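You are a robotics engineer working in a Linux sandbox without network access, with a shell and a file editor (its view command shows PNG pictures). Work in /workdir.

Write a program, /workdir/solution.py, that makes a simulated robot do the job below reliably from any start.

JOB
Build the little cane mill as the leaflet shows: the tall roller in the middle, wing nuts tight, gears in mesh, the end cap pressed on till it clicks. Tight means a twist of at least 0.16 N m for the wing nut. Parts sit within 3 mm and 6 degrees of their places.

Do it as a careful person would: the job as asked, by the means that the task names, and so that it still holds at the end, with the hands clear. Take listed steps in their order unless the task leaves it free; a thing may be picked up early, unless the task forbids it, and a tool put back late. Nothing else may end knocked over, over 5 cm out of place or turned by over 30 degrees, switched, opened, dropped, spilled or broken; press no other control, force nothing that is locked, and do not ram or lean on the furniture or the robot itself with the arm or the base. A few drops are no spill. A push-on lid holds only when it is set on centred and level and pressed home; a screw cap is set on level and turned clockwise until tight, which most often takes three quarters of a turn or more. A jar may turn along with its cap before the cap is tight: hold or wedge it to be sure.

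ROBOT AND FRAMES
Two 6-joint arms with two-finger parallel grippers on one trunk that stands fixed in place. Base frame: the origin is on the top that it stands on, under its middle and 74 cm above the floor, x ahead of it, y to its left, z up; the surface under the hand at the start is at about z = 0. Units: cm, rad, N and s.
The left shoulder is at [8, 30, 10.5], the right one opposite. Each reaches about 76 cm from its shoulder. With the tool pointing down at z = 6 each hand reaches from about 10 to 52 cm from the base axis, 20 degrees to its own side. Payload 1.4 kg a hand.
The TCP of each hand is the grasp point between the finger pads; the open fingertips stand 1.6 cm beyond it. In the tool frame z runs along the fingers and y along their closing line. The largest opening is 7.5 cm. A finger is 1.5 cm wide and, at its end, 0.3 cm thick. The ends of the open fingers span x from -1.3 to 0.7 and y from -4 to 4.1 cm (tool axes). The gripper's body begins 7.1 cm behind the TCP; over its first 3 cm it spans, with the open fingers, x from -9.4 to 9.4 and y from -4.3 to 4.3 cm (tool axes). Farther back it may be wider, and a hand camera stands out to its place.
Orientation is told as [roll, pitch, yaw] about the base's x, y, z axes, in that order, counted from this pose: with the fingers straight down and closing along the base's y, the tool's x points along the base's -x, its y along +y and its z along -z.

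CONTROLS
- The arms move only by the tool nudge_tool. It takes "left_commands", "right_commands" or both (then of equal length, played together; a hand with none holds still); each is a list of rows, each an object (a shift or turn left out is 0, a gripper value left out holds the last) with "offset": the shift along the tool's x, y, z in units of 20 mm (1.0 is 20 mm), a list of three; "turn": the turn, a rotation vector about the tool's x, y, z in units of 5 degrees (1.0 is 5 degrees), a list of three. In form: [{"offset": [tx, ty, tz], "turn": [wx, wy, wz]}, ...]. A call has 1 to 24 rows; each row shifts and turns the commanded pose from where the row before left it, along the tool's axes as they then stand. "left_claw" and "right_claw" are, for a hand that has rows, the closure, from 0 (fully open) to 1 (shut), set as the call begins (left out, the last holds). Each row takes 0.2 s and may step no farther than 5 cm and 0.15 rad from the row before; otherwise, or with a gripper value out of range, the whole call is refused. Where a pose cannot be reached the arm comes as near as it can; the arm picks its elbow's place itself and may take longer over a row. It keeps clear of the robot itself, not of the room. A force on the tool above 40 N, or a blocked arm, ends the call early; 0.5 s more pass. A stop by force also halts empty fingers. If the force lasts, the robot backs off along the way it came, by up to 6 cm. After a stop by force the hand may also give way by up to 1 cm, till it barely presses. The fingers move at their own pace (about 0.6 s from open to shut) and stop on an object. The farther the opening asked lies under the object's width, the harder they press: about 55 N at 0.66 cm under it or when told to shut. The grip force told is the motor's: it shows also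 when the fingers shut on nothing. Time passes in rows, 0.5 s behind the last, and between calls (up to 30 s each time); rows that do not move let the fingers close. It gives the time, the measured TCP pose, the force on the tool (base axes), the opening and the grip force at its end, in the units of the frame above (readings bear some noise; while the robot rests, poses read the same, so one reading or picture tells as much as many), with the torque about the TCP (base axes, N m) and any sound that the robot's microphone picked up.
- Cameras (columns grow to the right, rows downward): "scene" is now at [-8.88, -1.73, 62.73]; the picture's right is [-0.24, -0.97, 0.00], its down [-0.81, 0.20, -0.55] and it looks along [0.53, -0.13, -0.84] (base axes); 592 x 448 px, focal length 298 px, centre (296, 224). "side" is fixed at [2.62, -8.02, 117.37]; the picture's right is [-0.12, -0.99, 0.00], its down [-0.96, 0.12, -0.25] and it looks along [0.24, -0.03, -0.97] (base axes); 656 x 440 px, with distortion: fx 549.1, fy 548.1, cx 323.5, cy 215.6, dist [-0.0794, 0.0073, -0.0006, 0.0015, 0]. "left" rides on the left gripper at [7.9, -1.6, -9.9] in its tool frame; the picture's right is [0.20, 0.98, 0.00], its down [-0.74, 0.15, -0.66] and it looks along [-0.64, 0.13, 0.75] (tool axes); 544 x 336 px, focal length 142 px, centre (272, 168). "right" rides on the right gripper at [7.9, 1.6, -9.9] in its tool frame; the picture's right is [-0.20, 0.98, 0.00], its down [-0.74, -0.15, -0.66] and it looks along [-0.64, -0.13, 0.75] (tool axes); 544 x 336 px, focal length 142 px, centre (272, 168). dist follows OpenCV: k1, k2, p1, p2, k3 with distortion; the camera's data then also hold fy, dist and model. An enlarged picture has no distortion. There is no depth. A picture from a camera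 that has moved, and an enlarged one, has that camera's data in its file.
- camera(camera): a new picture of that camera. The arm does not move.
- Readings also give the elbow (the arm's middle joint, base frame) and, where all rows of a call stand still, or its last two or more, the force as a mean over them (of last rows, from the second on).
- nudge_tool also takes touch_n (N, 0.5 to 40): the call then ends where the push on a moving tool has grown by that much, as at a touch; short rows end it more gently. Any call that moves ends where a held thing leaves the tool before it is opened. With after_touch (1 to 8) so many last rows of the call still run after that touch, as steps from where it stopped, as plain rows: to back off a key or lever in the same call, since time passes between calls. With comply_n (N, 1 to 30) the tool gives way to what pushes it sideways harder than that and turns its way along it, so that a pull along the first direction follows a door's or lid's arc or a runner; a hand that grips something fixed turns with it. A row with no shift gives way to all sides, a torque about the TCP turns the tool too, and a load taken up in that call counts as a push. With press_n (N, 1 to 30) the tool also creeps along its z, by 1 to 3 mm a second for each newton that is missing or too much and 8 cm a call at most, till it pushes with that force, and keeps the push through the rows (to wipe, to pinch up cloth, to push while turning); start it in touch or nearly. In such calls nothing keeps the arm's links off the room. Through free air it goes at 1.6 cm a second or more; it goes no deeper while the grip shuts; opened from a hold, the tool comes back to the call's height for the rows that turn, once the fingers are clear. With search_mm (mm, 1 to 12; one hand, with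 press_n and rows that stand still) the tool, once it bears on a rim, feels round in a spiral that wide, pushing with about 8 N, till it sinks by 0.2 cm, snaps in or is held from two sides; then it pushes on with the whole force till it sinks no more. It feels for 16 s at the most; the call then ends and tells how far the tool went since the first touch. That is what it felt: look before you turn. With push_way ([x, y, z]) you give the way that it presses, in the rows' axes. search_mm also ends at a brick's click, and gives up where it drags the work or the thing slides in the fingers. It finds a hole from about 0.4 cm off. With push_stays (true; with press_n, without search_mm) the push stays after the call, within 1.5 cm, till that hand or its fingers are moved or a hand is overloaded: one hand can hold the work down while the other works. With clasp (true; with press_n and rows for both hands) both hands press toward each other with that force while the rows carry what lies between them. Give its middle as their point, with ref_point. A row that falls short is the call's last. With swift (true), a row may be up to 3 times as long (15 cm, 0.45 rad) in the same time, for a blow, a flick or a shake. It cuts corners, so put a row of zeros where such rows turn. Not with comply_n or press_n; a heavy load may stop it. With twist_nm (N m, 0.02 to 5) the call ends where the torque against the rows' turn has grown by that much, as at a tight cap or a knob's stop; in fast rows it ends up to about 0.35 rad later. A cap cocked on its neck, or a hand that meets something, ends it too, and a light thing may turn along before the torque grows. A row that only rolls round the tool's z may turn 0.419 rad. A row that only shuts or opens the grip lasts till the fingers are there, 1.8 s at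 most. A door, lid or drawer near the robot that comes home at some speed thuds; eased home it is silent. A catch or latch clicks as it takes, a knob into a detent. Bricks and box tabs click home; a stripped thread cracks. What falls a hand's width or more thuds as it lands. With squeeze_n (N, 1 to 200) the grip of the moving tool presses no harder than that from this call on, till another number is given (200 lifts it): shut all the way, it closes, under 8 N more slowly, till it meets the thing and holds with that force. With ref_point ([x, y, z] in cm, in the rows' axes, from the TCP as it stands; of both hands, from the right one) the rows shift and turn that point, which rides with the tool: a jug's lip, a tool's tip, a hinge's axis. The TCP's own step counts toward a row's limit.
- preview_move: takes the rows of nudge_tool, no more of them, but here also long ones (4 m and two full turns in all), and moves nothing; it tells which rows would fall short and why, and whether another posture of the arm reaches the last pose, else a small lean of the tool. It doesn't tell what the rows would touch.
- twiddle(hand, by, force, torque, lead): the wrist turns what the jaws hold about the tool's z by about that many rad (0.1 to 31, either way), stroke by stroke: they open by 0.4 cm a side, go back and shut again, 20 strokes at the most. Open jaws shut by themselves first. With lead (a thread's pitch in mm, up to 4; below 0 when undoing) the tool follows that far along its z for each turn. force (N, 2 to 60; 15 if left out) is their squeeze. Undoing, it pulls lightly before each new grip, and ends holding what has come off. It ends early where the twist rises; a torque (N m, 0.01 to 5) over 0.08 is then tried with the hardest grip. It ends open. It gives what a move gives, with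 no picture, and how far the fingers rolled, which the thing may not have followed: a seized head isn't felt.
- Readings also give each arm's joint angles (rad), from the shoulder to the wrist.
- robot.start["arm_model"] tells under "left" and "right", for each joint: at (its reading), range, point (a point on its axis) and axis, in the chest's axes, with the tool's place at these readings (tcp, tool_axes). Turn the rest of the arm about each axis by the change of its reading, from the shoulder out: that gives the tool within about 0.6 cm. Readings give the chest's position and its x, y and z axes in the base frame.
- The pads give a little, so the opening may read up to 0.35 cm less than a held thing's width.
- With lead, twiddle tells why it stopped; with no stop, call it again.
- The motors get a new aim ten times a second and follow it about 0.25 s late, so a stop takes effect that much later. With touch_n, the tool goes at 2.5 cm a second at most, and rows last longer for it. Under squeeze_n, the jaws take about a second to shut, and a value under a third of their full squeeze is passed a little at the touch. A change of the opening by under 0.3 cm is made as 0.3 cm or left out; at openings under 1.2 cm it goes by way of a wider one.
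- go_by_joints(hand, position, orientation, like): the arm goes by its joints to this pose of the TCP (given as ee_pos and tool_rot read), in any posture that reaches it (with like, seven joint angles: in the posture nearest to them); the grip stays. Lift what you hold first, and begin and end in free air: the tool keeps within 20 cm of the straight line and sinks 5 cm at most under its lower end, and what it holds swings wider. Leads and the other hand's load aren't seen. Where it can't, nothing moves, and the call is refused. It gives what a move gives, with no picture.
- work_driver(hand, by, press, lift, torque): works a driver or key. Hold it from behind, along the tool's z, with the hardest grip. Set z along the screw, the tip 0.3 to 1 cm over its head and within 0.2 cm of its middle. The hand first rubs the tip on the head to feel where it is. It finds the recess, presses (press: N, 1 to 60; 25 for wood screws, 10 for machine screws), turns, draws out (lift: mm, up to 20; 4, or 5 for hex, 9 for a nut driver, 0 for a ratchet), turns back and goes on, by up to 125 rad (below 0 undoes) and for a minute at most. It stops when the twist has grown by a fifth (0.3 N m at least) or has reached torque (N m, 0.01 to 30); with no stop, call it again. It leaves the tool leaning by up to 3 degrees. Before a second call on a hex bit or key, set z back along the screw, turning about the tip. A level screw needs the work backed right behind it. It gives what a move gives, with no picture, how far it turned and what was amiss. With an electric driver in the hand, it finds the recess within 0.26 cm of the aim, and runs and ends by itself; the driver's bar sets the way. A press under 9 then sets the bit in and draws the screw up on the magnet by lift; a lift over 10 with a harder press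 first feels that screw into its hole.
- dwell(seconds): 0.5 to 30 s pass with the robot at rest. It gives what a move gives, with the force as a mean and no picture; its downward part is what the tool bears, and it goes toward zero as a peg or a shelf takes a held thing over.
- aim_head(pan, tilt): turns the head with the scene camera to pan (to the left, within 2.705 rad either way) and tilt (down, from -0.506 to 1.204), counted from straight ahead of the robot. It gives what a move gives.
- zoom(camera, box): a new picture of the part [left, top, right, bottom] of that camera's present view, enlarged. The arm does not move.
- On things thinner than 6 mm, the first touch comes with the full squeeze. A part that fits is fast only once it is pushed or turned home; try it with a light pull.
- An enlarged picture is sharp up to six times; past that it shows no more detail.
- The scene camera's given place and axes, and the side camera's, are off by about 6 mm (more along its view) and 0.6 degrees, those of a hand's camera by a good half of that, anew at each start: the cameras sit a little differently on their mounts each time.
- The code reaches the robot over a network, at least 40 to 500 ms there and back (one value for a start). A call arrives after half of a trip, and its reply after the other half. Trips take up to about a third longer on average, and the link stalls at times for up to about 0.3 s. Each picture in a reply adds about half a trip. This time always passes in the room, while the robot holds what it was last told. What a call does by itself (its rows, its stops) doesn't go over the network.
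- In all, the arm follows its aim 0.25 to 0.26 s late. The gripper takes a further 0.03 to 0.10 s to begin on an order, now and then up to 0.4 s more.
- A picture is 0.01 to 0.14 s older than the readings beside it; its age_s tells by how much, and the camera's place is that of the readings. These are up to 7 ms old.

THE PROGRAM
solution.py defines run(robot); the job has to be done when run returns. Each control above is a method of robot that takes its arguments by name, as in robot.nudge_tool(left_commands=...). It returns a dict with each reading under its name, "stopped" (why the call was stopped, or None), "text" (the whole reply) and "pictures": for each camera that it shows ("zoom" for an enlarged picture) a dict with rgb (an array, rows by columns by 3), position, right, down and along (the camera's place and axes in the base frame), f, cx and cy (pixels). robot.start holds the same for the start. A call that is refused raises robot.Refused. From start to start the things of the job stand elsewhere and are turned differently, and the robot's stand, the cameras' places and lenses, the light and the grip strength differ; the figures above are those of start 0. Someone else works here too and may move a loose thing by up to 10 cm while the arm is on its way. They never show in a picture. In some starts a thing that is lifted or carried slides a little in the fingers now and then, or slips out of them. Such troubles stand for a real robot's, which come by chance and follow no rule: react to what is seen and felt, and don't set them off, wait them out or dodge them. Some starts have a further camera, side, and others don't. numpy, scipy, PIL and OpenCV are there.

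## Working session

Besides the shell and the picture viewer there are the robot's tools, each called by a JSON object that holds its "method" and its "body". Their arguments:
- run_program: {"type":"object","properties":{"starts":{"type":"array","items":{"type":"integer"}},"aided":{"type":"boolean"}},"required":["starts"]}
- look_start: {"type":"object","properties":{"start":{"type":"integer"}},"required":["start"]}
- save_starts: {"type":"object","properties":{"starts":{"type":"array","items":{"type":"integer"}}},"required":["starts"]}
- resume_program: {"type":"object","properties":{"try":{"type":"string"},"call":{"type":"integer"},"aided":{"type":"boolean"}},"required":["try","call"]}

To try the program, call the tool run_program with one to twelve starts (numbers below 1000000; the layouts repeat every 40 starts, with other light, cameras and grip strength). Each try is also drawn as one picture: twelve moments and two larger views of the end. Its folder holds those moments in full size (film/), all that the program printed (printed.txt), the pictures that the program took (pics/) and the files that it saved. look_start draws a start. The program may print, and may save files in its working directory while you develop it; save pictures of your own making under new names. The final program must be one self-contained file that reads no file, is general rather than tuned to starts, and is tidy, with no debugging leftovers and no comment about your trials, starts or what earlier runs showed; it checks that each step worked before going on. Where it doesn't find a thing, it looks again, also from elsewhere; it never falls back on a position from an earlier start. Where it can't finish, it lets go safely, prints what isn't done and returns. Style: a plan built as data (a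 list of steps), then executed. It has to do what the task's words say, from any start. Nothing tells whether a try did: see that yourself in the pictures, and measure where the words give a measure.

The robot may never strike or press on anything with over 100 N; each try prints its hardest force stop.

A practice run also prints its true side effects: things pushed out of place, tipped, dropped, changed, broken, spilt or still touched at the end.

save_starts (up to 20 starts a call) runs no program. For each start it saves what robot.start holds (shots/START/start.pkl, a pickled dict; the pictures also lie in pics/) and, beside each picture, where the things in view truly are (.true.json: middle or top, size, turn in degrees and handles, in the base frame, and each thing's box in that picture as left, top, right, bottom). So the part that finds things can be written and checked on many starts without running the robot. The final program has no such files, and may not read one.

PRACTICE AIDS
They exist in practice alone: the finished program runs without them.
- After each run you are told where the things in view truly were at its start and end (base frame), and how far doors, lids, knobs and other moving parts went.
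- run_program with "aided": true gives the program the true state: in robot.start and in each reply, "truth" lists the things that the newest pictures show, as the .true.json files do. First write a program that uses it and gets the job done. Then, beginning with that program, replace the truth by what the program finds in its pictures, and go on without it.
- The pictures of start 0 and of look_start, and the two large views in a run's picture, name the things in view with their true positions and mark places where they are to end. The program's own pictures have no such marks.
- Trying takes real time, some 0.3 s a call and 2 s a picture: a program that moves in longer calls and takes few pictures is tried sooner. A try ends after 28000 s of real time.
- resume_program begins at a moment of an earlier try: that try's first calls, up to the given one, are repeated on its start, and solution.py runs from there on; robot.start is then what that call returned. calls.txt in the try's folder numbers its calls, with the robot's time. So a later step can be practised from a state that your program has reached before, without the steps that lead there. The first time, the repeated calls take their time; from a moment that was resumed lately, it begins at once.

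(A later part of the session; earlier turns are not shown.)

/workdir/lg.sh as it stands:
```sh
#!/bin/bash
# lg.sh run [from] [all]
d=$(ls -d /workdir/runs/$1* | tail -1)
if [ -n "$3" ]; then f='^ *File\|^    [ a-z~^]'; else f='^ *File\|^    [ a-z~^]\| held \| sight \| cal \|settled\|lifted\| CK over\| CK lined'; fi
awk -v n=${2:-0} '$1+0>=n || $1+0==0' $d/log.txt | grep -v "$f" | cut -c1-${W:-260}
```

```bash
cd /workdir && ls runs/041_start80 runs/041_start80/dbg | head -60; W=250 ./lg.sh 041_start80 60 all | sed -n 1,50p
```

```text
runs/041_start80:
calls.txt
ck
dbg
film
film.png
log.txt
moves.txt
pics
printed.txt
solution.py

runs/041_start80/dbg:
0071_cal.jpg
0073_cal.jpg
0075_cal.jpg
0077_cal.jpg
0080_cal.jpg
0082_cal.jpg
0087_cal.jpg
0089_cal.jpg
0093_cal.jpg
0096_cal.jpg
0099_cal.jpg
0101_cal.jpg
0107_sight.jpg
0117_held.jpg
0123_held.jpg
0129_held.jpg
0139_held.jpg
0145_held.jpg
0155_held.jpg
0161_held.jpg
0168_held.jpg
0178_held.jpg
0185_held.jpg
0192_held.jpg
0199_held.jpg
0206_held.jpg
0213_held.jpg
0226_held.jpg
0233_held.jpg
0243_held.jpg
0250_held.jpg
0257_held.jpg
0264_held.jpg
0271_held.jpg
0278_held.jpg
0352_sight.jpg
0409_sight.jpg
0465_sight.jpg
  61  220    [-23.8 -17.    0. ] gear score 0.10 worth 6.4 [-23.28 -17.61   0.46] 146
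  63  225    [ 16.7 -45.2   0. ] gear score 0.57 worth 33.0 [ 16.6  -43.21   1.22] 0
  65  232    [-5.5  19.9   3.75] spacer score 0.55 worth 13.2 [-5.52 19.97  3.7 ] 0
  67  239    [-5.5  28.    3.75] spacer score 0.53 worth 12.7 [-5.52 27.97  3.71] 0
  67  239 CK surveyed
  71  248 cal left 0.60 [450, 406] [-0.07  1.48 -0.11] 6.57
  73  251 cal left 0.63 [450, 450] [0.83 0.77 0.14] 0.46
  75  255 cal left 0.69 [450, 235] [ 0.24 -0.89  0.27] 0.79
  77  260 cal left 0.65 [450, 437] [ 0.08 -0.07 -0.14] 0.25
  80  264 cal left 0.44 [450, 306] [ 0.19 -0.13 -0.2 ] 0.07
  82  268 cal left 0.68 [450, 289] [-0.16  0.03 -0.08] 0.45
  82  268 errors [-0.73  0.63 -0.24  0.32 -1.16 -0.05 -0.13 -0.1   0.04 -0.57 -0.64  2.57  0.89  0.84 -3.61 -0.1   0.07  0.11  0.61  0.08  0.15]
  87  279 cal right 0.44 [450, 450] [-0.99  0.29 -0.43] 4.99
  89  285 cal right 0.67 [450, 282] [-0.58  1.94  0.27] 2.73
  93  294 cal right 0.72 [450, 171] [ 0.86  0.16 -0.74] 3.68
  96  299 cal right 0.54 [450, 261] [0.58 0.9  0.52] 1.85
  99  304 cal right 0.74 [450, 450] [-0.33  0.4   0.21] 0.94
 101  309 cal right 0.63 [450, 202] [-0.47  0.15 -0.08] 1.01
 101  309 errors [-0.62  1.92 -2.48  0.72 -1.31  0.14  0.35  0.32 -1.03  0.4   1.58 -0.3   0.49  2.04 -0.04 -1.19  0.31  0.04 -4.4  -0.69 -0.51]
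 101  309 CK step put in the middle bush
 103  310 mill 0.62 [450, 450] [ 0.02 -0.01 -0.  ] -0.07
 103  321 route put in the middle bush right 2.3 [-13.47   1.06  -0.2 ] tilt 1 w 2.8 lean 10 [0.   0.28 3.22]
 107  331 sight bush [0.65 0.62 0.  ] [334, 255, 0] part [-0.02  0.06  0.05] tool [-0.08 -0.21 -0.12]
 112  335 at grip None [0.09 0.03 0.09] open 4.60/4.60 [-0.5, -0.1, 1.3]
 113  336 gripped 2.61 of 2.80 54.4 [0.5, -0.5, 0.4]
 114  338 lifted [-0.8, -1.1, -2.7] 2.61 [ 0.09 -0.08  3.2 ] [-0.38  0.11 -0.06 -0.06 -0.03 -0.26]
 117  340 held bush [0.6 0. ] [0.6  0.52 0.  ] [258, 141, 0] place [-0.36 -0.03 -0.03] [-0.26 -1.44 -0.1 ] tool [-0.12  0.03 -0.05] 0.1
 119  344 CK over put in the middle bush
 123  349 held bush [0.55 0.27] [0.58 0.52 0.13 0.  ] [258, 258, 127, 0] place [ 0.01  0.   -0.01] [ 0.4  -0.17 -0.01] tool [-0.49 -0.04  0.96] 0.8
 123  349   off [0.1  0.53 2.04] [1.11 0.35 0.  ]
 129  362 held bush [0.5 0.3] [0.53 0.46 0.13 0.  ] [258, 258, 97, 0] place [-0.01 -0.01  0.01] [ 0.01  0.12 -0.01] tool [-0.07 -0.05  0.  ] 0.3
 129  362   off [0.02 0.04 0.29] [ 0.37 -0.09 -0.  ]
 129  362 CK lined
 130  367    down 0 [-0.09 -0.01  1.42] [ 0.19 -0.48 -0.02] [0.4, 0.4, 13.5] 
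 131  371    down 3 [-0.08 -0.02  1.44] [ 0.28 -0.63 -0.13] [0.4, 0.3, 11.7] 
 132  374    down 6 [-0.09 -0.05  1.41] [ 0.22 -0.08 -0.15] [-3.0, -0.4, 11.2] 
 133  377    down 9 [-0.1  -0.04  1.39] [ 0.18 -0.23 -0.17] [0.3, -0.2, 16.3] 
 134  381    down 12 [-0.12  0.02  1.35] [ 0.12 -0.14 -0.  ] [-1.4, -1.1, 21.4] 
 139  392 held bush [0.5  0.32] [0.52 0.48 0.12 0.  ] [258, 258, 87, 0] place [-0. -0. -0.] [0.13 0.23 0.01] tool [ 0.04 -0.07  0.03] 0.7
 139  392   off [0.02 0.04 0.67] [ 0.09  0.49 -0.  ]
 145  404 held bush [0.49 0.31] [0.52 0.45 0.09 0.  ] [259, 259, 87, 0] place [ 0.01  0.   -0.01] [ 0.08 -0.22 -0.01] tool [0.01 0.02 0.05] 0.2
 145  404   off [0.02 0.05 0.3 ] [ 0.26 -0.03  0.  ]
 145  404 CK lined
 146  409    down 0 [-0.06 -0.    1.5 ] [-0.11  0.24 -0.  ] [0.9, -0.1, 12.5] 
 147  413    down 3 [-0.03 -0.12  1.53] [-0.07 -0.06 -0.19] [1.8, 0.8, 11.2] 
 148  416    down 6 [-0.03 -0.14  1.5 ] [ 0.19  0.04 -0.19] [-1.9, 1.2, 12.3] 
 149  420    down 9 [-0.05 -0.09  1.48] [0.04 0.09 0.02] [-2.6, -0.5, 15.4] 
 150  424    down 12 [-0.07 -0.1   1.41] [ 0.03 -0.24 -0.01] [-1.3, -0.2, 21.2] 
 155  435 held bush [0.51 0.32] [0.55 0.47 0.12 0.  ] [258, 258, 87, 0] place [ 0.   -0.01 -0.  ] [0.47 0.34 0.01] tool [-0.02  0.11  0.01] 0.1
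 155  435   off [ 0.19 -0.03  0.65] [ 0.38  0.14 -0.  ]
```

View /workdir/runs/041_start80/film.png

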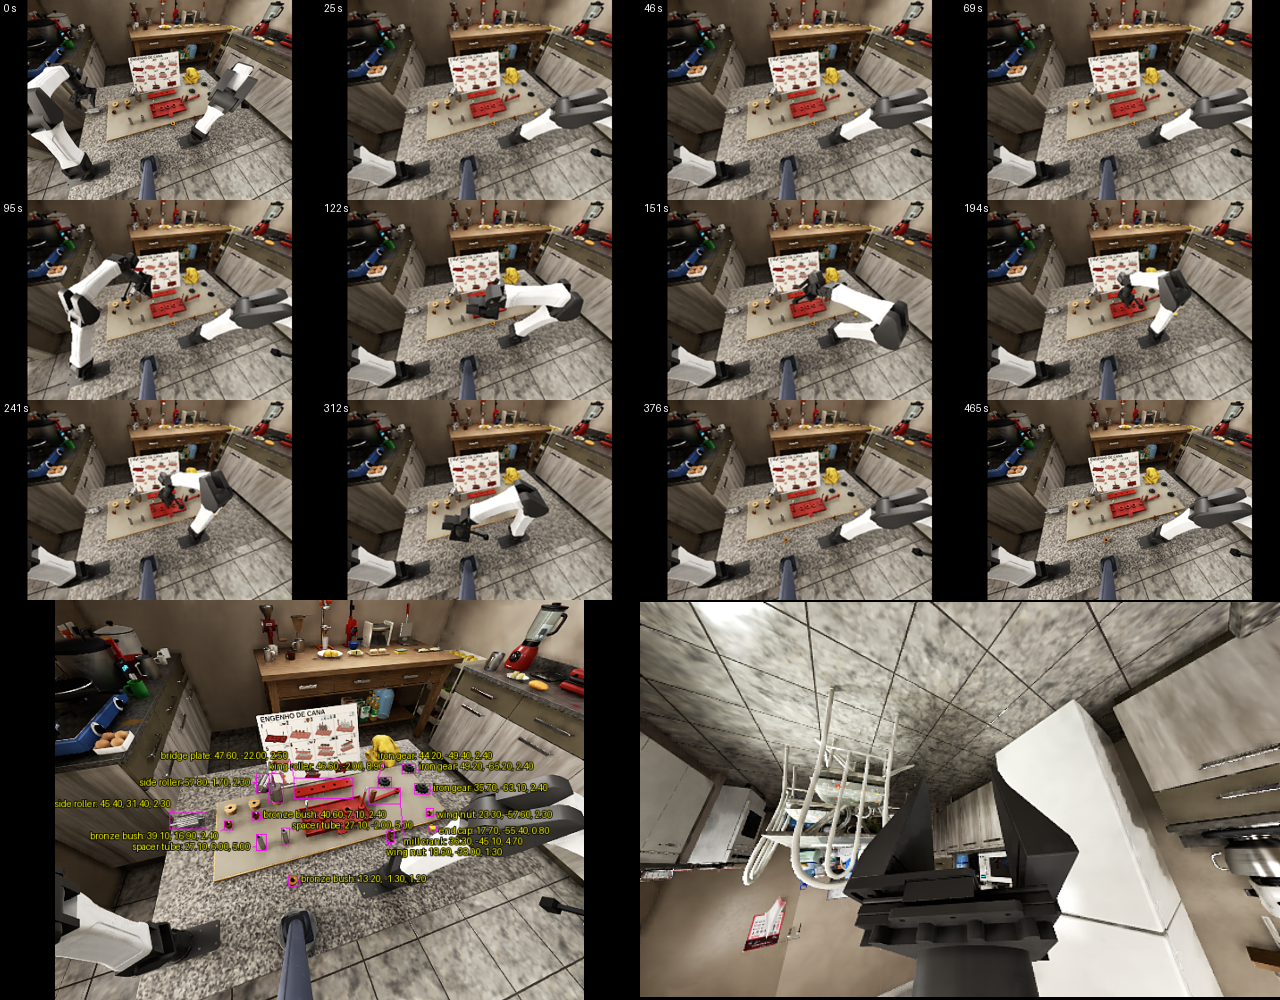

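```bash
cd /workdir && cat mont.py; python3 mont.py tmp/m.png 1 0.75 runs/041_start80/dbg/0123_held.jpg runs/041_start80/dbg/0129_held.jpg; python3 mont.py tmp/m2.png 3 0.9 runs/041_start80/dbg/00{87,89,93,96,99}_cal.jpg runs/041_start80/dbg/0101_cal.jpg
```

```text
import sys, cv2, numpy as np
def mont(files,out,cols=2,scale=1.0):
    ims=[cv2.imread(f) if isinstance(f,str) else f for f in files]
    ims=[cv2.resize(i,None,fx=scale,fy=scale,interpolation=cv2.INTER_CUBIC if scale>1 else cv2.INTER_AREA) for i in ims]
    h=max(i.shape[0] for i in ims); w=max(i.shape[1] for i in ims)
    rows=(len(ims)+cols-1)//cols
    M=np.zeros((rows*h,cols*w,3),np.uint8)
    for k,i in enumerate(ims):
        M[k//cols*h:k//cols*h+i.shape[0],k%cols*w:k%cols*w+i.shape[1]]=i
    cv2.imwrite(out,M)
if __name__=='__main__':
    mont(sys.argv[4:],sys.argv[1],int(sys.argv[2]),float(sys.argv[3]))
```

View /workdir/tmp/m.png

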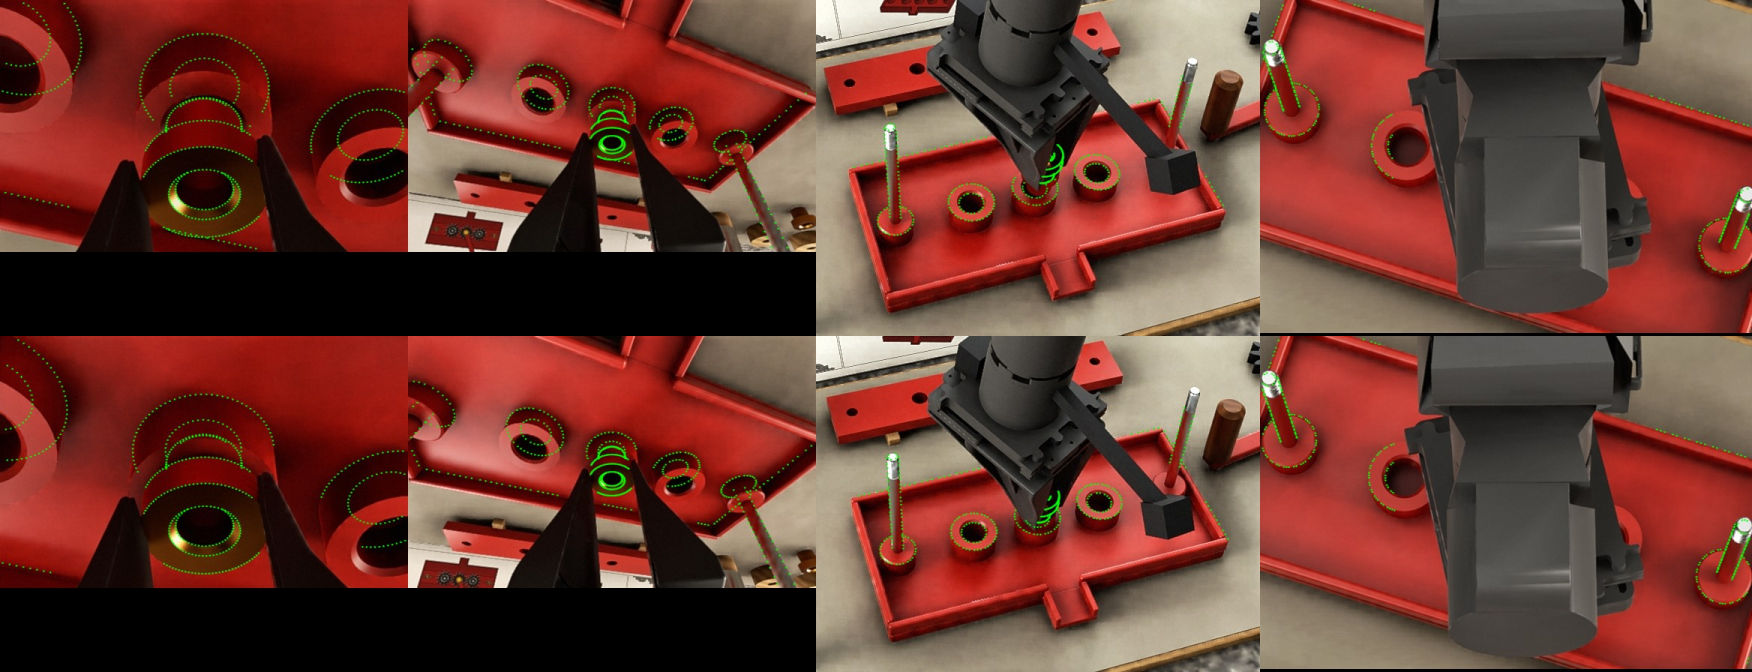

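View /workdir/tmp/m2.png

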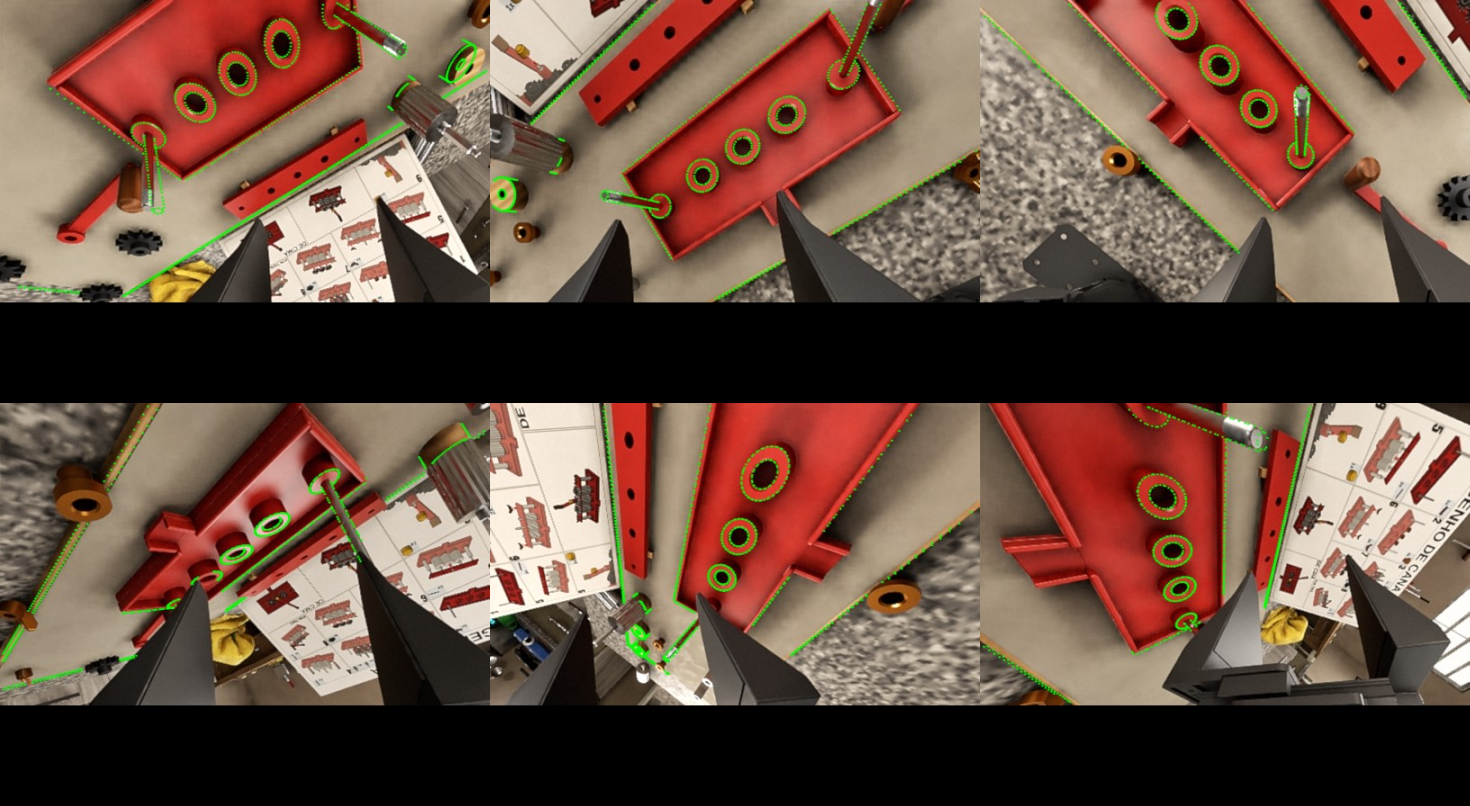

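```bash
cd /workdir && W=200 ./lg.sh 041_start106 0 | grep -v "down \|stroke\|still\|  off " | sed -n '1,200p' | awk 'NR<26 || /TROUBLE|route|CK step|grip|GAVE|Error/' | head -90
```

```text
  27   40    [14.9  0.1  1.2] bridge score 0.82 worth 139.0 [14.98  0.    1.36] 0
  29   46    [  0.2 -20.6   1.2] crank score 0.55 worth 26.9 [  0.46 -22.15   3.49] 0
  31   61    [ 1.1 18.7  1.2] bush score 0.65 worth 20.7 [ 1.18 18.68  1.16] 0
  33   78    [ 2.9 45.1  0. ] bush score 0.62 worth 25.0 [ 1.81 43.    1.11] 0
  35   93    [-11.5  25.    1.2] bush score 0.64 worth 21.8 [-12.41  24.48   1.09] 0
  37  112    [-11.5  10.6   1.2] wing nut score 0.56 worth 15.8 [-12.2   10.68   1.  ] 1
  39  129    [-10.9 -35.9   1.2] wing nut score 0.56 worth 15.0 [-10.31 -36.27   1.04] 2
  41  135    [-11.8 -40.4   1.2] end cap score 0.70 worth 15.8 [-12.21 -40.46   0.73] 0
  43  154    [20.3 35.8  5.9] side roller score 0.46 worth 19.8 [20.29 35.8   5.98] 0
  45  178    [14.  20.2  5.9] king roller score 0.46 worth 21.3 [13.97 19.99  7.72] 1
  47  193    [17.  43.3  5.9] side roller score 0.46 worth 20.2 [16.77 43.09  5.97] 0
  49  198    [ 15.2 -47.    0. ] gear score 0.62 worth 51.3 [ 16.17 -47.25   0.08] 0
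  51  202    [  8.9 -32.6   1.2] gear score 0.63 worth 21.7 [ 10.07 -32.87   1.26] 0
  53  208    [  1.1 -40.4   1.2] gear score 0.57 worth 21.2 [  1.98 -41.55   1.22] 0
  55  215    [-5.5  19.9   3.75] spacer score 0.63 worth 17.4 [-5.53 19.98  3.74] 0
  57  221    [-5.5  28.    3.75] spacer score 0.67 worth 19.8 [-5.52 27.98  3.74] 0
  57  221 CK surveyed
  73  252 errors [-2.12  1.79  0.7   1.05 -1.05  0.19  0.49  1.23 -0.26 -1.43 -0.21 -0.52  0.39 -2.89  0.39 -0.95 -0.09 -0.33 -4.73  1.18  0.86]
  92  289 errors [ 0.15  1.4  -0.29 -0.14 -1.41  0.06  0.15  0.18  0.06 -0.24  0.74 -0.48  0.15  0.3  -0.17 -1.08 -0.12 -0.27  0.55  0.32  0.2 ]
  92  289 CK step put in the middle bush
  94  291 mill 0.72 [22, 450] [-0.01  0.01 -0.  ] -0.00
  94  292 route put in the middle bush left 2.3 [ 1.81 43.    1.11] tilt 0 w 2.8 lean 10 [0.   0.28 3.22]
 105  314 at grip stopped in row 4 (left hand): the force on the tool changed by as much as was asked; the commanded pose now lies on the row's line, as far along as the tool got [-0.37  0.55 -0.01] o
 106  318 gripped 2.20 of 2.80 57.8 [-1.9, 5.4, 7.1]
 108  327 TROUBLE the grip on the bush missed 
 108  327 CK step put in the middle bush
 176  388 route put in the middle bush left 2.3 [ 1.18 18.68  1.16] tilt 0 w 2.8 lean 10 [0.   0.28 3.22]
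 186  403 at grip None [-0.04  0.07 -0.01] open 4.60/4.60 [0.6, 0.0, 1.3]
 187  407 gripped 2.66 of 2.80 58.0 [-0.3, 0.4, 2.3]
 212  449 CK step put in the right bush
 214  459 route put in the right bush left 2.5 [-12.41  24.48   1.09] tilt 0 w 2.8 lean 10 [ 0.   -0.19  3.24]
 225  474 at grip None [-0.04 -0.02  0.04] open 4.60/4.60 [-0.4, -1.3, 1.0]
 226  476 gripped 2.66 of 2.80 58.0 [0.2, 1.6, -0.5]
 249  537 CK step put in the left bush
 251  549 route put in the left bush left 7.9 [ 2.53 42.12  1.19] tilt 70 w 2.8 lean 24 [0.   0.92 2.52]
 263  584 at grip stopped in row 5 (left hand): the force on the tool changed by as much as was asked; the commanded pose now lies on the row's line, as far along as the tool got [-0.31 -0.35 -0.43] o
 264  591 gripped 2.70 of 2.80 57.5 [0.2, 6.2, 15.2]
 277  631 route put in the left bush left 2.2 [ 2.   38.    1.15] tilt 0 w 2.8 lean 10 [0.   0.28 3.22]
 281  636 TROUBLE the bush is no longer where it was 
 281  636 CK step put in the left bush
 327  674 route put in the left bush left 2.2 [ 3.07 38.6   1.16] tilt 0 w 2.8 lean 10 [0.   0.28 3.22]
 337  693 at grip stopped in row 5 (left hand): the force on the tool changed by as much as was asked; the commanded pose now lies on the row's line, as far along as the tool got [-0.21 -0.16 -0.01] o
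 338  698 gripped 2.32 of 2.80 58.0 [0.3, 1.1, 5.8]
 340  701 TROUBLE the grip on the bush missed 
 340  701 CK step put in the left bush
 388  734 route put in the left bush left 3.0 [ 4.67 37.09  1.17] tilt 72 w 2.8 lean 52 [ 0.   -0.42  3.18]
 397  752 at grip None [-0.07  0.03 -0.  ] open 4.64/4.60 [-2.1, -1.4, -0.8]
 398  753 gripped 2.62 of 2.80 57.7 [0.4, 0.5, 1.0]
 431  809 CK step put in the tall roller
 433  813 route put in the tall roller left 1.4 [13.97 19.99  7.72] tilt 1 w 1.1 lean 31 [ 0.    0.44 10.78]
 444  832 at grip None [-0.15  0.15 -0.21] open 2.93/2.90 [-0.4, 0.5, 7.4]
 445  837 gripped 1.10 of 1.10 57.9 [-5.7, 2.9, 13.6]
 473  896 CK step put in the right roller
 475  901 route put in the right roller left 1.5 [16.77 43.09  5.97] tilt 0 w 1.1 lean 30 [ 0.    0.44 10.58]
 484  917 at grip None [-0.08  0.03 -0.13] open 3.00/2.90 [-3.9, 0.6, -0.5]
 485  918 gripped 0.00 of 1.10 43.6 [-0.5, -0.3, -1.2]
 487  921 TROUBLE the grip on the side roller missed 
 487  921 CK step put in the right roller
 531  970 route put in the right roller left 1.6 [20.29 35.8   5.98] tilt 0 w 1.1 lean 30 [ 0.    0.44 10.58]
 539  991 at grip None [0.01 0.02 0.06] open 2.89/2.90 [3.1, -0.4, 1.8]
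 540  991 gripped 0.00 of 1.10 44.8 [-2.5, -0.6, -1.2]
 542  993 TROUBLE the grip on the side roller missed 
 542  993 CK step put in the right roller
 586 1041 route put in the right roller left 10.7 [24.6  42.93  1.24] tilt 89 w 4.7 lean 31 [0.   0.49 4.84]
 591 1053 TROUBLE the side roller is no longer where it was 
 591 1053 CK step put in the right roller
 632 1102 route put in the right roller left 10.8 [24.05 52.13  1.14] tilt 90 w 4.7 lean 30 [0.   0.49 4.84]
 637 1116 TROUBLE the side roller is no longer where it was 
 637 1116 CK step put in the right roller
```

```bash
cd /workdir && W=200 ./lg.sh 041_start110 0 | grep -v "down \|stroke\|still\|  off " | tail -32; ls runs/041_start117/dbg | tail -4;  W=220 ./lg.sh 041_start117 442 all | head -20
```

```text
 459 1009 route put on the left spacer left 10.4 [-2.97 11.94  6.29] tilt 87 w 1.8 lean 43 [0.   1.01 2.9 ]
 473 1029 at grip None [0.13 0.09 0.09] open 3.60/3.60 [-0.8, 1.9, -1.0]
 474 1030 gripped 0.00 of 1.80 41.9 [-1.4, 1.8, 0.1]
 476 1032 TROUBLE the grip on the spacer missed 
 476 1032 CK step put on the left spacer
 482 1040 mill 0.69 [363, 450] [-0.02 -0.   -0.  ] -0.05
 502 1056 mill 0.69 [363, 450] [-0.02 -0.   -0.  ] -0.05
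 502 1056 TROUBLE operands could not be broadcast together with remapped shapes [original->remapped]: (836,4,4)->(836,newaxis,newaxis) (418,4,4)->(418,newaxis,newaxis)  and requested shape (4,4) Trace
ValueError: operands could not be broadcast together with remapped shapes [original->remapped]: (836,4,4)->(836,newaxis,newaxis) (418,4,4)->(418,newaxis,newaxis)  and requested shape (4,4)

 502 1056 CK step put on the left spacer
 504 1058 mill 0.70 [363, 450] [-0.02 -0.   -0.  ] -0.05
 524 1075 mill 0.69 [363, 450] [-0.02 -0.   -0.  ] -0.05
 524 1075 TROUBLE operands could not be broadcast together with remapped shapes [original->remapped]: (836,4,4)->(836,newaxis,newaxis) (418,4,4)->(418,newaxis,newaxis)  and requested shape (4,4) Trace
ValueError: operands could not be broadcast together with remapped shapes [original->remapped]: (836,4,4)->(836,newaxis,newaxis) (418,4,4)->(418,newaxis,newaxis)  and requested shape (4,4)

 524 1075 CK step put on the left spacer
 526 1077 mill 0.69 [363, 450] [-0.02 -0.   -0.  ] -0.05
 546 1095 mill 0.69 [363, 450] [-0.02 -0.   -0.  ] -0.06
 546 1095 TROUBLE operands could not be broadcast together with remapped shapes [original->remapped]: (836,4,4)->(836,newaxis,newaxis) (418,4,4)->(418,newaxis,newaxis)  and requested shape (4,4) Trace
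ValueError: operands could not be broadcast together with remapped shapes [original->remapped]: (836,4,4)->(836,newaxis,newaxis) (418,4,4)->(418,newaxis,newaxis)  and requested shape (4,4)

 546 1095 CK step put on the left spacer
 548 1098 mill 0.69 [363, 450] [-0.02 -0.   -0.  ] -0.05
 568 1115 mill 0.70 [363, 450] [-0.02 -0.   -0.  ] -0.05
 568 1115 TROUBLE operands could not be broadcast together with remapped shapes [original->remapped]: (836,4,4)->(836,newaxis,newaxis) (418,4,4)->(418,newaxis,newaxis)  and requested shape (4,4) Trace
ValueError: operands could not be broadcast together with remapped shapes [original->remapped]: (836,4,4)->(836,newaxis,newaxis) (418,4,4)->(418,newaxis,newaxis)  and requested shape (4,4)

 568 1115 GAVE UP Traceback (most recent call last):
ValueError: operands could not be broadcast together with remapped shapes [original->remapped]: (836,4,4)->(836,newaxis,newaxis) (418,4,4)->(418,newaxis,newaxis)  and requested shape (4,4)

 568 1115 END
0439_held.jpg
0446_sight.jpg
0455_held.jpg
0460_held.jpg
 442 1040 mill 0.71 [256, 366] [-0.   -0.   -0.01] 0.01
 442 1041 route put on the bridge left 2.8 [14.97  0.    1.31] tilt 0 w 4.6 lean 45 [0.   1.86 1.19]
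 446 1047 sight bridge [0.7  0.82 0.82] [395, 450, 369] part [-0.01  0.    0.03] tool [-0.16 -0.15  0.04]
 450 1051 at grip None [-0.04  0.07 -0.02] open 6.41/6.40 [3.5, -0.5, 0.3]
 451 1057 gripped 4.58 of 4.60 57.6 [3.1, -0.9, 2.8]
 452 1065 lifted [-2.9, 1.7, -4.9] 4.58 [-0.02 -0.09  3.14] [-0.06  0.04  0.12 -0.3   0.06 -0.28]
 455 1069 held bridge [0.54 0.  ] [0.54 0.77 0.82] [278, 437, 255] place [-0.1  -0.05  0.07] [ 0.11 -0.15 -0.19] tool [ 0.08  0.17 -0.11] 0.2
 456 1076 CK over put on the bridge
 460 1081 held bridge [0.55 0.  ] [0.6  0.52 0.74 0.68] [225, 311, 450, 265] place [-0.04  0.    0.07] [ 0.08 -0.3   0.06] tool [-0.2  -0.02  0.03] 0.5
 460 1082 held bridge [0.55 0.  ] [0.6  0.52 0.74 0.68] [225, 311, 450, 265] place [-0.04  0.    0.07] [ 0.08 -0.33  0.06] tool [-0.21 -0.02  0.04] 0.6
 460 1082 held bridge [0.55 0.  ] [0.6  0.52 0.74 0.68] [225, 311, 450, 265] place [-0.04  0.    0.07] [ 0.08 -0.33  0.06] tool [-0.21 -0.02  0.05] 0.6
 460 1082 TROUBLE the bridge in the hand can't be made out 
 460 1082 CK step put on the bridge
 460 1083 Traceback (most recent call last):
AttributeError: 'NoneType' object has no attribute 'way'

 460 1083 END
```

```bash
cd /workdir && for s in 80 81 82 83 89 106 110 117; do echo == $s; grep " cal \|errors" runs/041_start$s/log.txt | cut -c1-170; done; python3 mont.py tmp/m2.png 3 0.9 $(ls runs/041_start106/dbg/*cal.jpg | head -6)
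```

```text
== 80
  71  248 cal left 0.60 [450, 406] [-0.07  1.48 -0.11] 6.57
  73  251 cal left 0.63 [450, 450] [0.83 0.77 0.14] 0.46
  75  255 cal left 0.69 [450, 235] [ 0.24 -0.89  0.27] 0.79
  77  260 cal left 0.65 [450, 437] [ 0.08 -0.07 -0.14] 0.25
  80  264 cal left 0.44 [450, 306] [ 0.19 -0.13 -0.2 ] 0.07
  82  268 cal left 0.68 [450, 289] [-0.16  0.03 -0.08] 0.45
  82  268 errors [-0.73  0.63 -0.24  0.32 -1.16 -0.05 -0.13 -0.1   0.04 -0.57 -0.64  2.57  0.89  0.84 -3.61 -0.1   0.07  0.11  0.61  0.08  0.15]
  87  279 cal right 0.44 [450, 450] [-0.99  0.29 -0.43] 4.99
  89  285 cal right 0.67 [450, 282] [-0.58  1.94  0.27] 2.73
  93  294 cal right 0.72 [450, 171] [ 0.86  0.16 -0.74] 3.68
  96  299 cal right 0.54 [450, 261] [0.58 0.9  0.52] 1.85
  99  304 cal right 0.74 [450, 450] [-0.33  0.4   0.21] 0.94
 101  309 cal right 0.63 [450, 202] [-0.47  0.15 -0.08] 1.01
 101  309 errors [-0.62  1.92 -2.48  0.72 -1.31  0.14  0.35  0.32 -1.03  0.4   1.58 -0.3   0.49  2.04 -0.04 -1.19  0.31  0.04 -4.4  -0.69 -0.51]
== 81
  63  257 cal left 0.53 [450, 363] [ 0.04  0.42 -0.36] 2.09
  65  261 cal left 0.54 [450, 196] [ 0.34 -0.02 -0.19] 0.50
  67  264 cal left 0.64 [450, 436] [ 0.01 -0.19 -0.27] 0.48
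  69  269 cal left 0.55 [450, 217] [ 0.29 -0.14 -0.08] 0.51
  71  275 cal left 0.56 [450, 246] [-0.12  0.03 -0.08] 0.43
  74  282 cal left 0.63 [450, 257] [-0.1  -0.06  0.  ] 0.45
  74  283 errors [ 0.31  0.16 -0.43  0.79 -0.68  0.05  0.12 -0.13 -0.02  0.77  0.17 -0.02  0.19  0.71  0.54 -0.32  0.15  0.02  0.5   0.24  0.42]
  80  297 cal right 0.57 [450, 338] [-0.66 -0.65 -0.28] 3.05
  83  301 cal right 0.57 [450, 450] [0.95 0.63 0.09] 1.23
  86  306 cal right 0.74 [450, 242] [ 0.45 -1.05 -0.22] 1.21
  88  309 cal right 0.55 [450, 275] [-0.06  0.12  0.2 ] 1.64
  90  312 cal right 0.69 [450, 209] [-0.15  0.11 -0.  ] 0.36
  93  319 cal right 0.66 [450, 450] [ 0.15  0.21 -0.04] 0.68
  93  319 errors [ 1.24  0.14 -0.78  0.01 -0.36 -0.01 -0.01 -0.14 -0.14  1.73  0.14  0.14 -0.17  0.38  0.01  1.11 -0.37 -0.21  0.53  0.15  0.08]
== 82
  62  243 cal left 0.62 [450, 450] [-1.53 -0.96 -0.13] 4.46
  65  248 cal left 0.59 [450, 249] [-0.03  1.06  0.17] 1.00
  68  252 cal left 0.73 [450, 318] [-0.03 -0.3  -0.13] 1.01
  71  259 cal left 0.58 [450, 225] [ 0.3  -0.25 -0.04] 0.36
  73  263 cal left 0.56 [450, 343] [0.21 0.07 0.23] 0.99
  76  268 cal left 0.59 [450, 210] [-0.01 -0.05  0.12] 0.19
  76  268 errors [-1.7   0.98 -0.3   0.53 -1.01 -0.01 -0.02 -0.15 -0.07 -1.57  0.31 -1.5  -0.31  0.64 -0.04  0.42 -0.28 -0.42  1.   -0.08 -0.31]
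  82  282 cal right 0.65 [450, 450] [-0.23 -0.17 -0.49] 1.19
  85  287 cal right 0.74 [450, 249] [ 0.13 -0.42  0.75] 1.83
  88  293 cal right 0.52 [450, 380] [ 0.32 -0.03  0.23] 0.44
  90  298 cal right 0.70 [450, 305] [ 0.25 -0.01  0.05] 0.58
  93  305 cal right 0.67 [450, 278] [0.27 0.14 0.27] 0.78
  96  311 cal right 0.70 [450, 169] [-0.09  0.19  0.21] 0.25
  96  311 errors [ 0.58  0.33 -0.43 -0.24 -0.77 -0.21 -0.53 -0.14  0.32  0.31 -0.98  0.11 -0.26  0.63 -0.83  0.25  0.07  0.18  1.    0.19 -0.12]
== 83
  65  234 cal left 0.56 [450, 350] [-0.62  0.14 -0.31] 2.53
  67  238 cal left 0.69 [450, 245] [-0.34  0.85 -0.13] 0.96
  71  246 cal left 0.62 [450, 290] [-0.37 -0.42 -0.35] 0.58
  74  250 cal left 0.55 [450, 278] [0.23 0.04 0.1 ] 0.52
  77  256 cal left 0.58 [450, 226] [-0.06 -0.08  0.1 ] 0.54
  79  260 cal left 0.60 [450, 428] [ 0.21  0.26 -0.04] 0.48
  79  260 errors [-1.23  0.44 -0.49  0.16 -1.71 -0.05 -0.12  0.33  0.   -0.52 -0.02  0.63  1.17  1.43 -0.39 -0.96 -0.41 -0.66  0.59 -0.08  0.14]
  85  272 cal right 0.61 [450, 450] [-1.66  0.89 -0.5 ] 2.95
  87  274 cal right 0.51 [450, 450] [ 0.23 -0.42 -0.14] 1.04
  89  278 cal right 0.68 [450, 230] [ 0.62 -0.56  0.19] 0.67
  93  286 cal right 0.60 [450, 450] [0.12 0.21 0.13] 0.31
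  96  293 cal right 0.69 [450, 312] [ 0.1   0.06 -0.09] 0.29
  98  296 cal right 0.52 [450, 318] [-0.    0.02  0.07] 0.42
  98  296 errors [-0.61  0.44 -0.95 -0.   -1.56  0.06  0.15  0.19 -0.04  0.28  0.61  1.5   1.18  0.13 -1.65  0.41 -0.46 -0.56  0.49 -0.2  -0.15]
== 89
  65  228 cal left 0.54 [450, 315] [ 0.28 -0.05 -0.23] 3.21
  67  233 cal left 0.59 [450, 303] [ 0.24 -0.11  0.54] 1.16
  69  238 cal left 0.50 [450, 391] [ 0.01  0.01 -0.25] 0.45
  71  241 cal left 0.51 [450, 337] [-0.07 -0.23 -0.19] 0.57
  74  245 cal left 0.61 [450, 253] [-0.3  -0.26 -0.22] 0.63
  77  250 cal left 0.62 [450, 439] [0.11 0.1  0.08] 0.36
  77  250 errors [ 1.73 -0.59 -0.61  0.38 -1.52  0.11  0.28  0.36  0.03  0.75  0.75 -1.06 -0.8   0.48 -1.8   0.25  0.29  0.36  0.36 -0.33 -0.1 ]
  83  264 cal right 0.61 [450, 450] [ 0.72  0.03 -0.39] 3.15
  86  270 cal right 0.65 [450, 244] [ 0.78 -0.72  0.57] 1.27
  88  274 cal right 0.58 [450, 266] [-0.38 -0.81 -0.42] 0.68
  91  278 cal right 0.69 [450, 359] [-0.06 -0.71  0.44] 1.20
  93  282 cal right 0.65 [450, 450] [-0.24  0.14  0.45] 1.05
  95  286 cal right 0.64 [450, 450] [-0.14  0.14 -0.07] 0.79
  95  286 errors [-0.65 -1.4   0.15 -0.22 -0.65  0.02  0.06  0.43 -0.18 -1.4  -0.22 -0.41 -0.29 -1.65  1.56  0.05 -0.32 -0.26 -0.86  0.24 -0.26]
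== 106
  60  228 cal left 0.63 [450, 426] [-0.78  0.21 -0.56] 2.68
  62  232 cal left 0.44 [450, 280] [-0.8   0.88  1.05] 3.21
  66  240 cal left 0.59 [450, 260] [-0.01  0.   -0.21] 0.24
  68  243 cal left 0.59 [450, 438] [ 0.31  0.06 -1.02] 3.68
  70  248 cal left 0.64 [450, 184] [0.75 0.04 0.41] 1.74
  73  252 cal left 0.28 [450, 267] [-0.31 -0.32 -0.19] 0.65
  73  252 cal left 0.50 [450, 262] [-0.99 -0.87 -1.39] 2.79
  73  252 errors [-2.12  1.79  0.7   1.05 -1.05  0.19  0.49  1.23 -0.26 -1.43 -0.21 -0.52  0.39 -2.89  0.39 -0.95 -0.09 -0.33 -4.73  1.18  0.86]
  79  264 cal right 0.61 [450, 450] [ 0.04  1.02 -0.41] 3.20
  82  269 cal right 0.70 [450, 273] [ 0.34 -0.14  0.31] 0.95
  85  275 cal right 0.68 [450, 271] [0.02 0.09 0.14] 0.37
  87  279 cal right 0.49 [450, 386] [0.21 0.26 0.04] 0.30
  90  285 cal right 0.67 [450, 439] [ 0.08 -0.13 -0.03] 0.12
  92  289 cal right 0.58 [450, 409] [-0.11 -0.15 -0.03] 0.43
  92  289 errors [ 0.15  1.4  -0.29 -0.14 -1.41  0.06  0.15  0.18  0.06 -0.24  0.74 -0.48  0.15  0.3  -0.17 -1.08 -0.12 -0.27  0.55  0.32  0.2 ]
== 110
  93  284 cal left 0.53 [450, 323] [-0.72 -0.79 -0.26] 1.65
  95  287 cal left 0.58 [450, 313] [-0.67  0.55 -0.03] 1.07
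  97  292 cal left 0.47 [450, 411] [ 0.24 -0.03  0.15] 0.49
  99  295 cal left 0.48 [450, 298] [-0.04 -0.18 -0.16] 0.37
 102  300 cal left 0.66 [450, 299] [ 0.22 -0.01 -0.36] 0.27
 105  304 cal left 0.57 [450, 250] [-0.44 -0.25  0.01] 0.61
 105  304 errors [-0.9  -0.28 -0.24  0.32 -1.73  0.01  0.02  0.37  0.12 -0.91  0.05 -0.87  1.08  1.53 -0.67  0.8   0.74  0.03  0.45 -0.13  0.05]
 110  317 cal right 0.62 [450, 450] [-0.37  0.83 -0.19] 2.32
 113  320 cal right 0.53 [450, 450] [ 0.05 -0.7   0.04] 1.02
 116  325 cal right 0.71 [450, 258] [-0.2  -0.64 -0.44] 0.50
 118  328 cal right 0.53 [450, 314] [ 0.19 -0.33 -0.02] 0.44
 121  332 cal right 0.65 [450, 273] [-0.02  0.04 -0.13] 0.16
 124  338 cal right 0.63 [450, 450] [ 0.03 -0.01 -0.03] 0.41
 124  338 errors [-1.13 -0.47 -0.46 -0.22 -1.36 -0.04 -0.09  0.28 -0.18 -0.97 -0.17  0.08 -0.14  0.53  1.96  0.32 -0.16 -0.03  0.51  0.39  0.04]
== 117
  66  241 cal left 0.55 [450, 335] [-0.95 -0.69 -0.23] 2.08
  68  244 cal left 0.54 [450, 191] [ 0.21  0.07 -0.33] 0.39
  70  248 cal left 0.61 [450, 450] [-0.01 -0.12 -0.33] 0.52
  72  252 cal left 0.50 [450, 234] [ 0.06  0.23 -0.01] 0.44
  74  256 cal left 0.50 [450, 363] [-0.01 -0.08 -0.1 ] 0.17
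  76  260 cal left 0.60 [450, 291] [ 0.04  0.12 -0.04] 0.71
  76  260 errors [-1.23  0.33 -0.2   0.48 -0.81 -0.06 -0.14 -0.26  0.34 -1.24 -0.4  -0.64  0.28 -0.04  0.88 -0.34 -0.08 -0.34  0.49  0.1   0.07]
  81  271 cal right 0.67 [450, 450] [-2.47  1.19 -0.23] 7.26
  84  275 cal right 0.60 [450, 331] [-0.02 -2.29 -0.04] 0.49
  87  280 cal right 0.76 [450, 252] [-0.31  0.21  0.12] 0.42
  90  284 cal right 0.58 [450, 246] [-0.01  0.16 -0.13] 1.00
  93  288 cal right 0.66 [450, 263] [0.55 0.13 0.27] 1.56
  96  295 cal right 0.68 [450, 335] [-0.    0.04 -0.08] 1.07
  96  295 errors [-4.58 -0.42 -0.51 -0.55 -0.73 -0.05 -0.12  0.34 -0.95 -2.46 -0.13  1.03 -0.12 -1.28 -0.59 -0.09 -0.9  -0.5  -0.21  0.01 -0.43]
```

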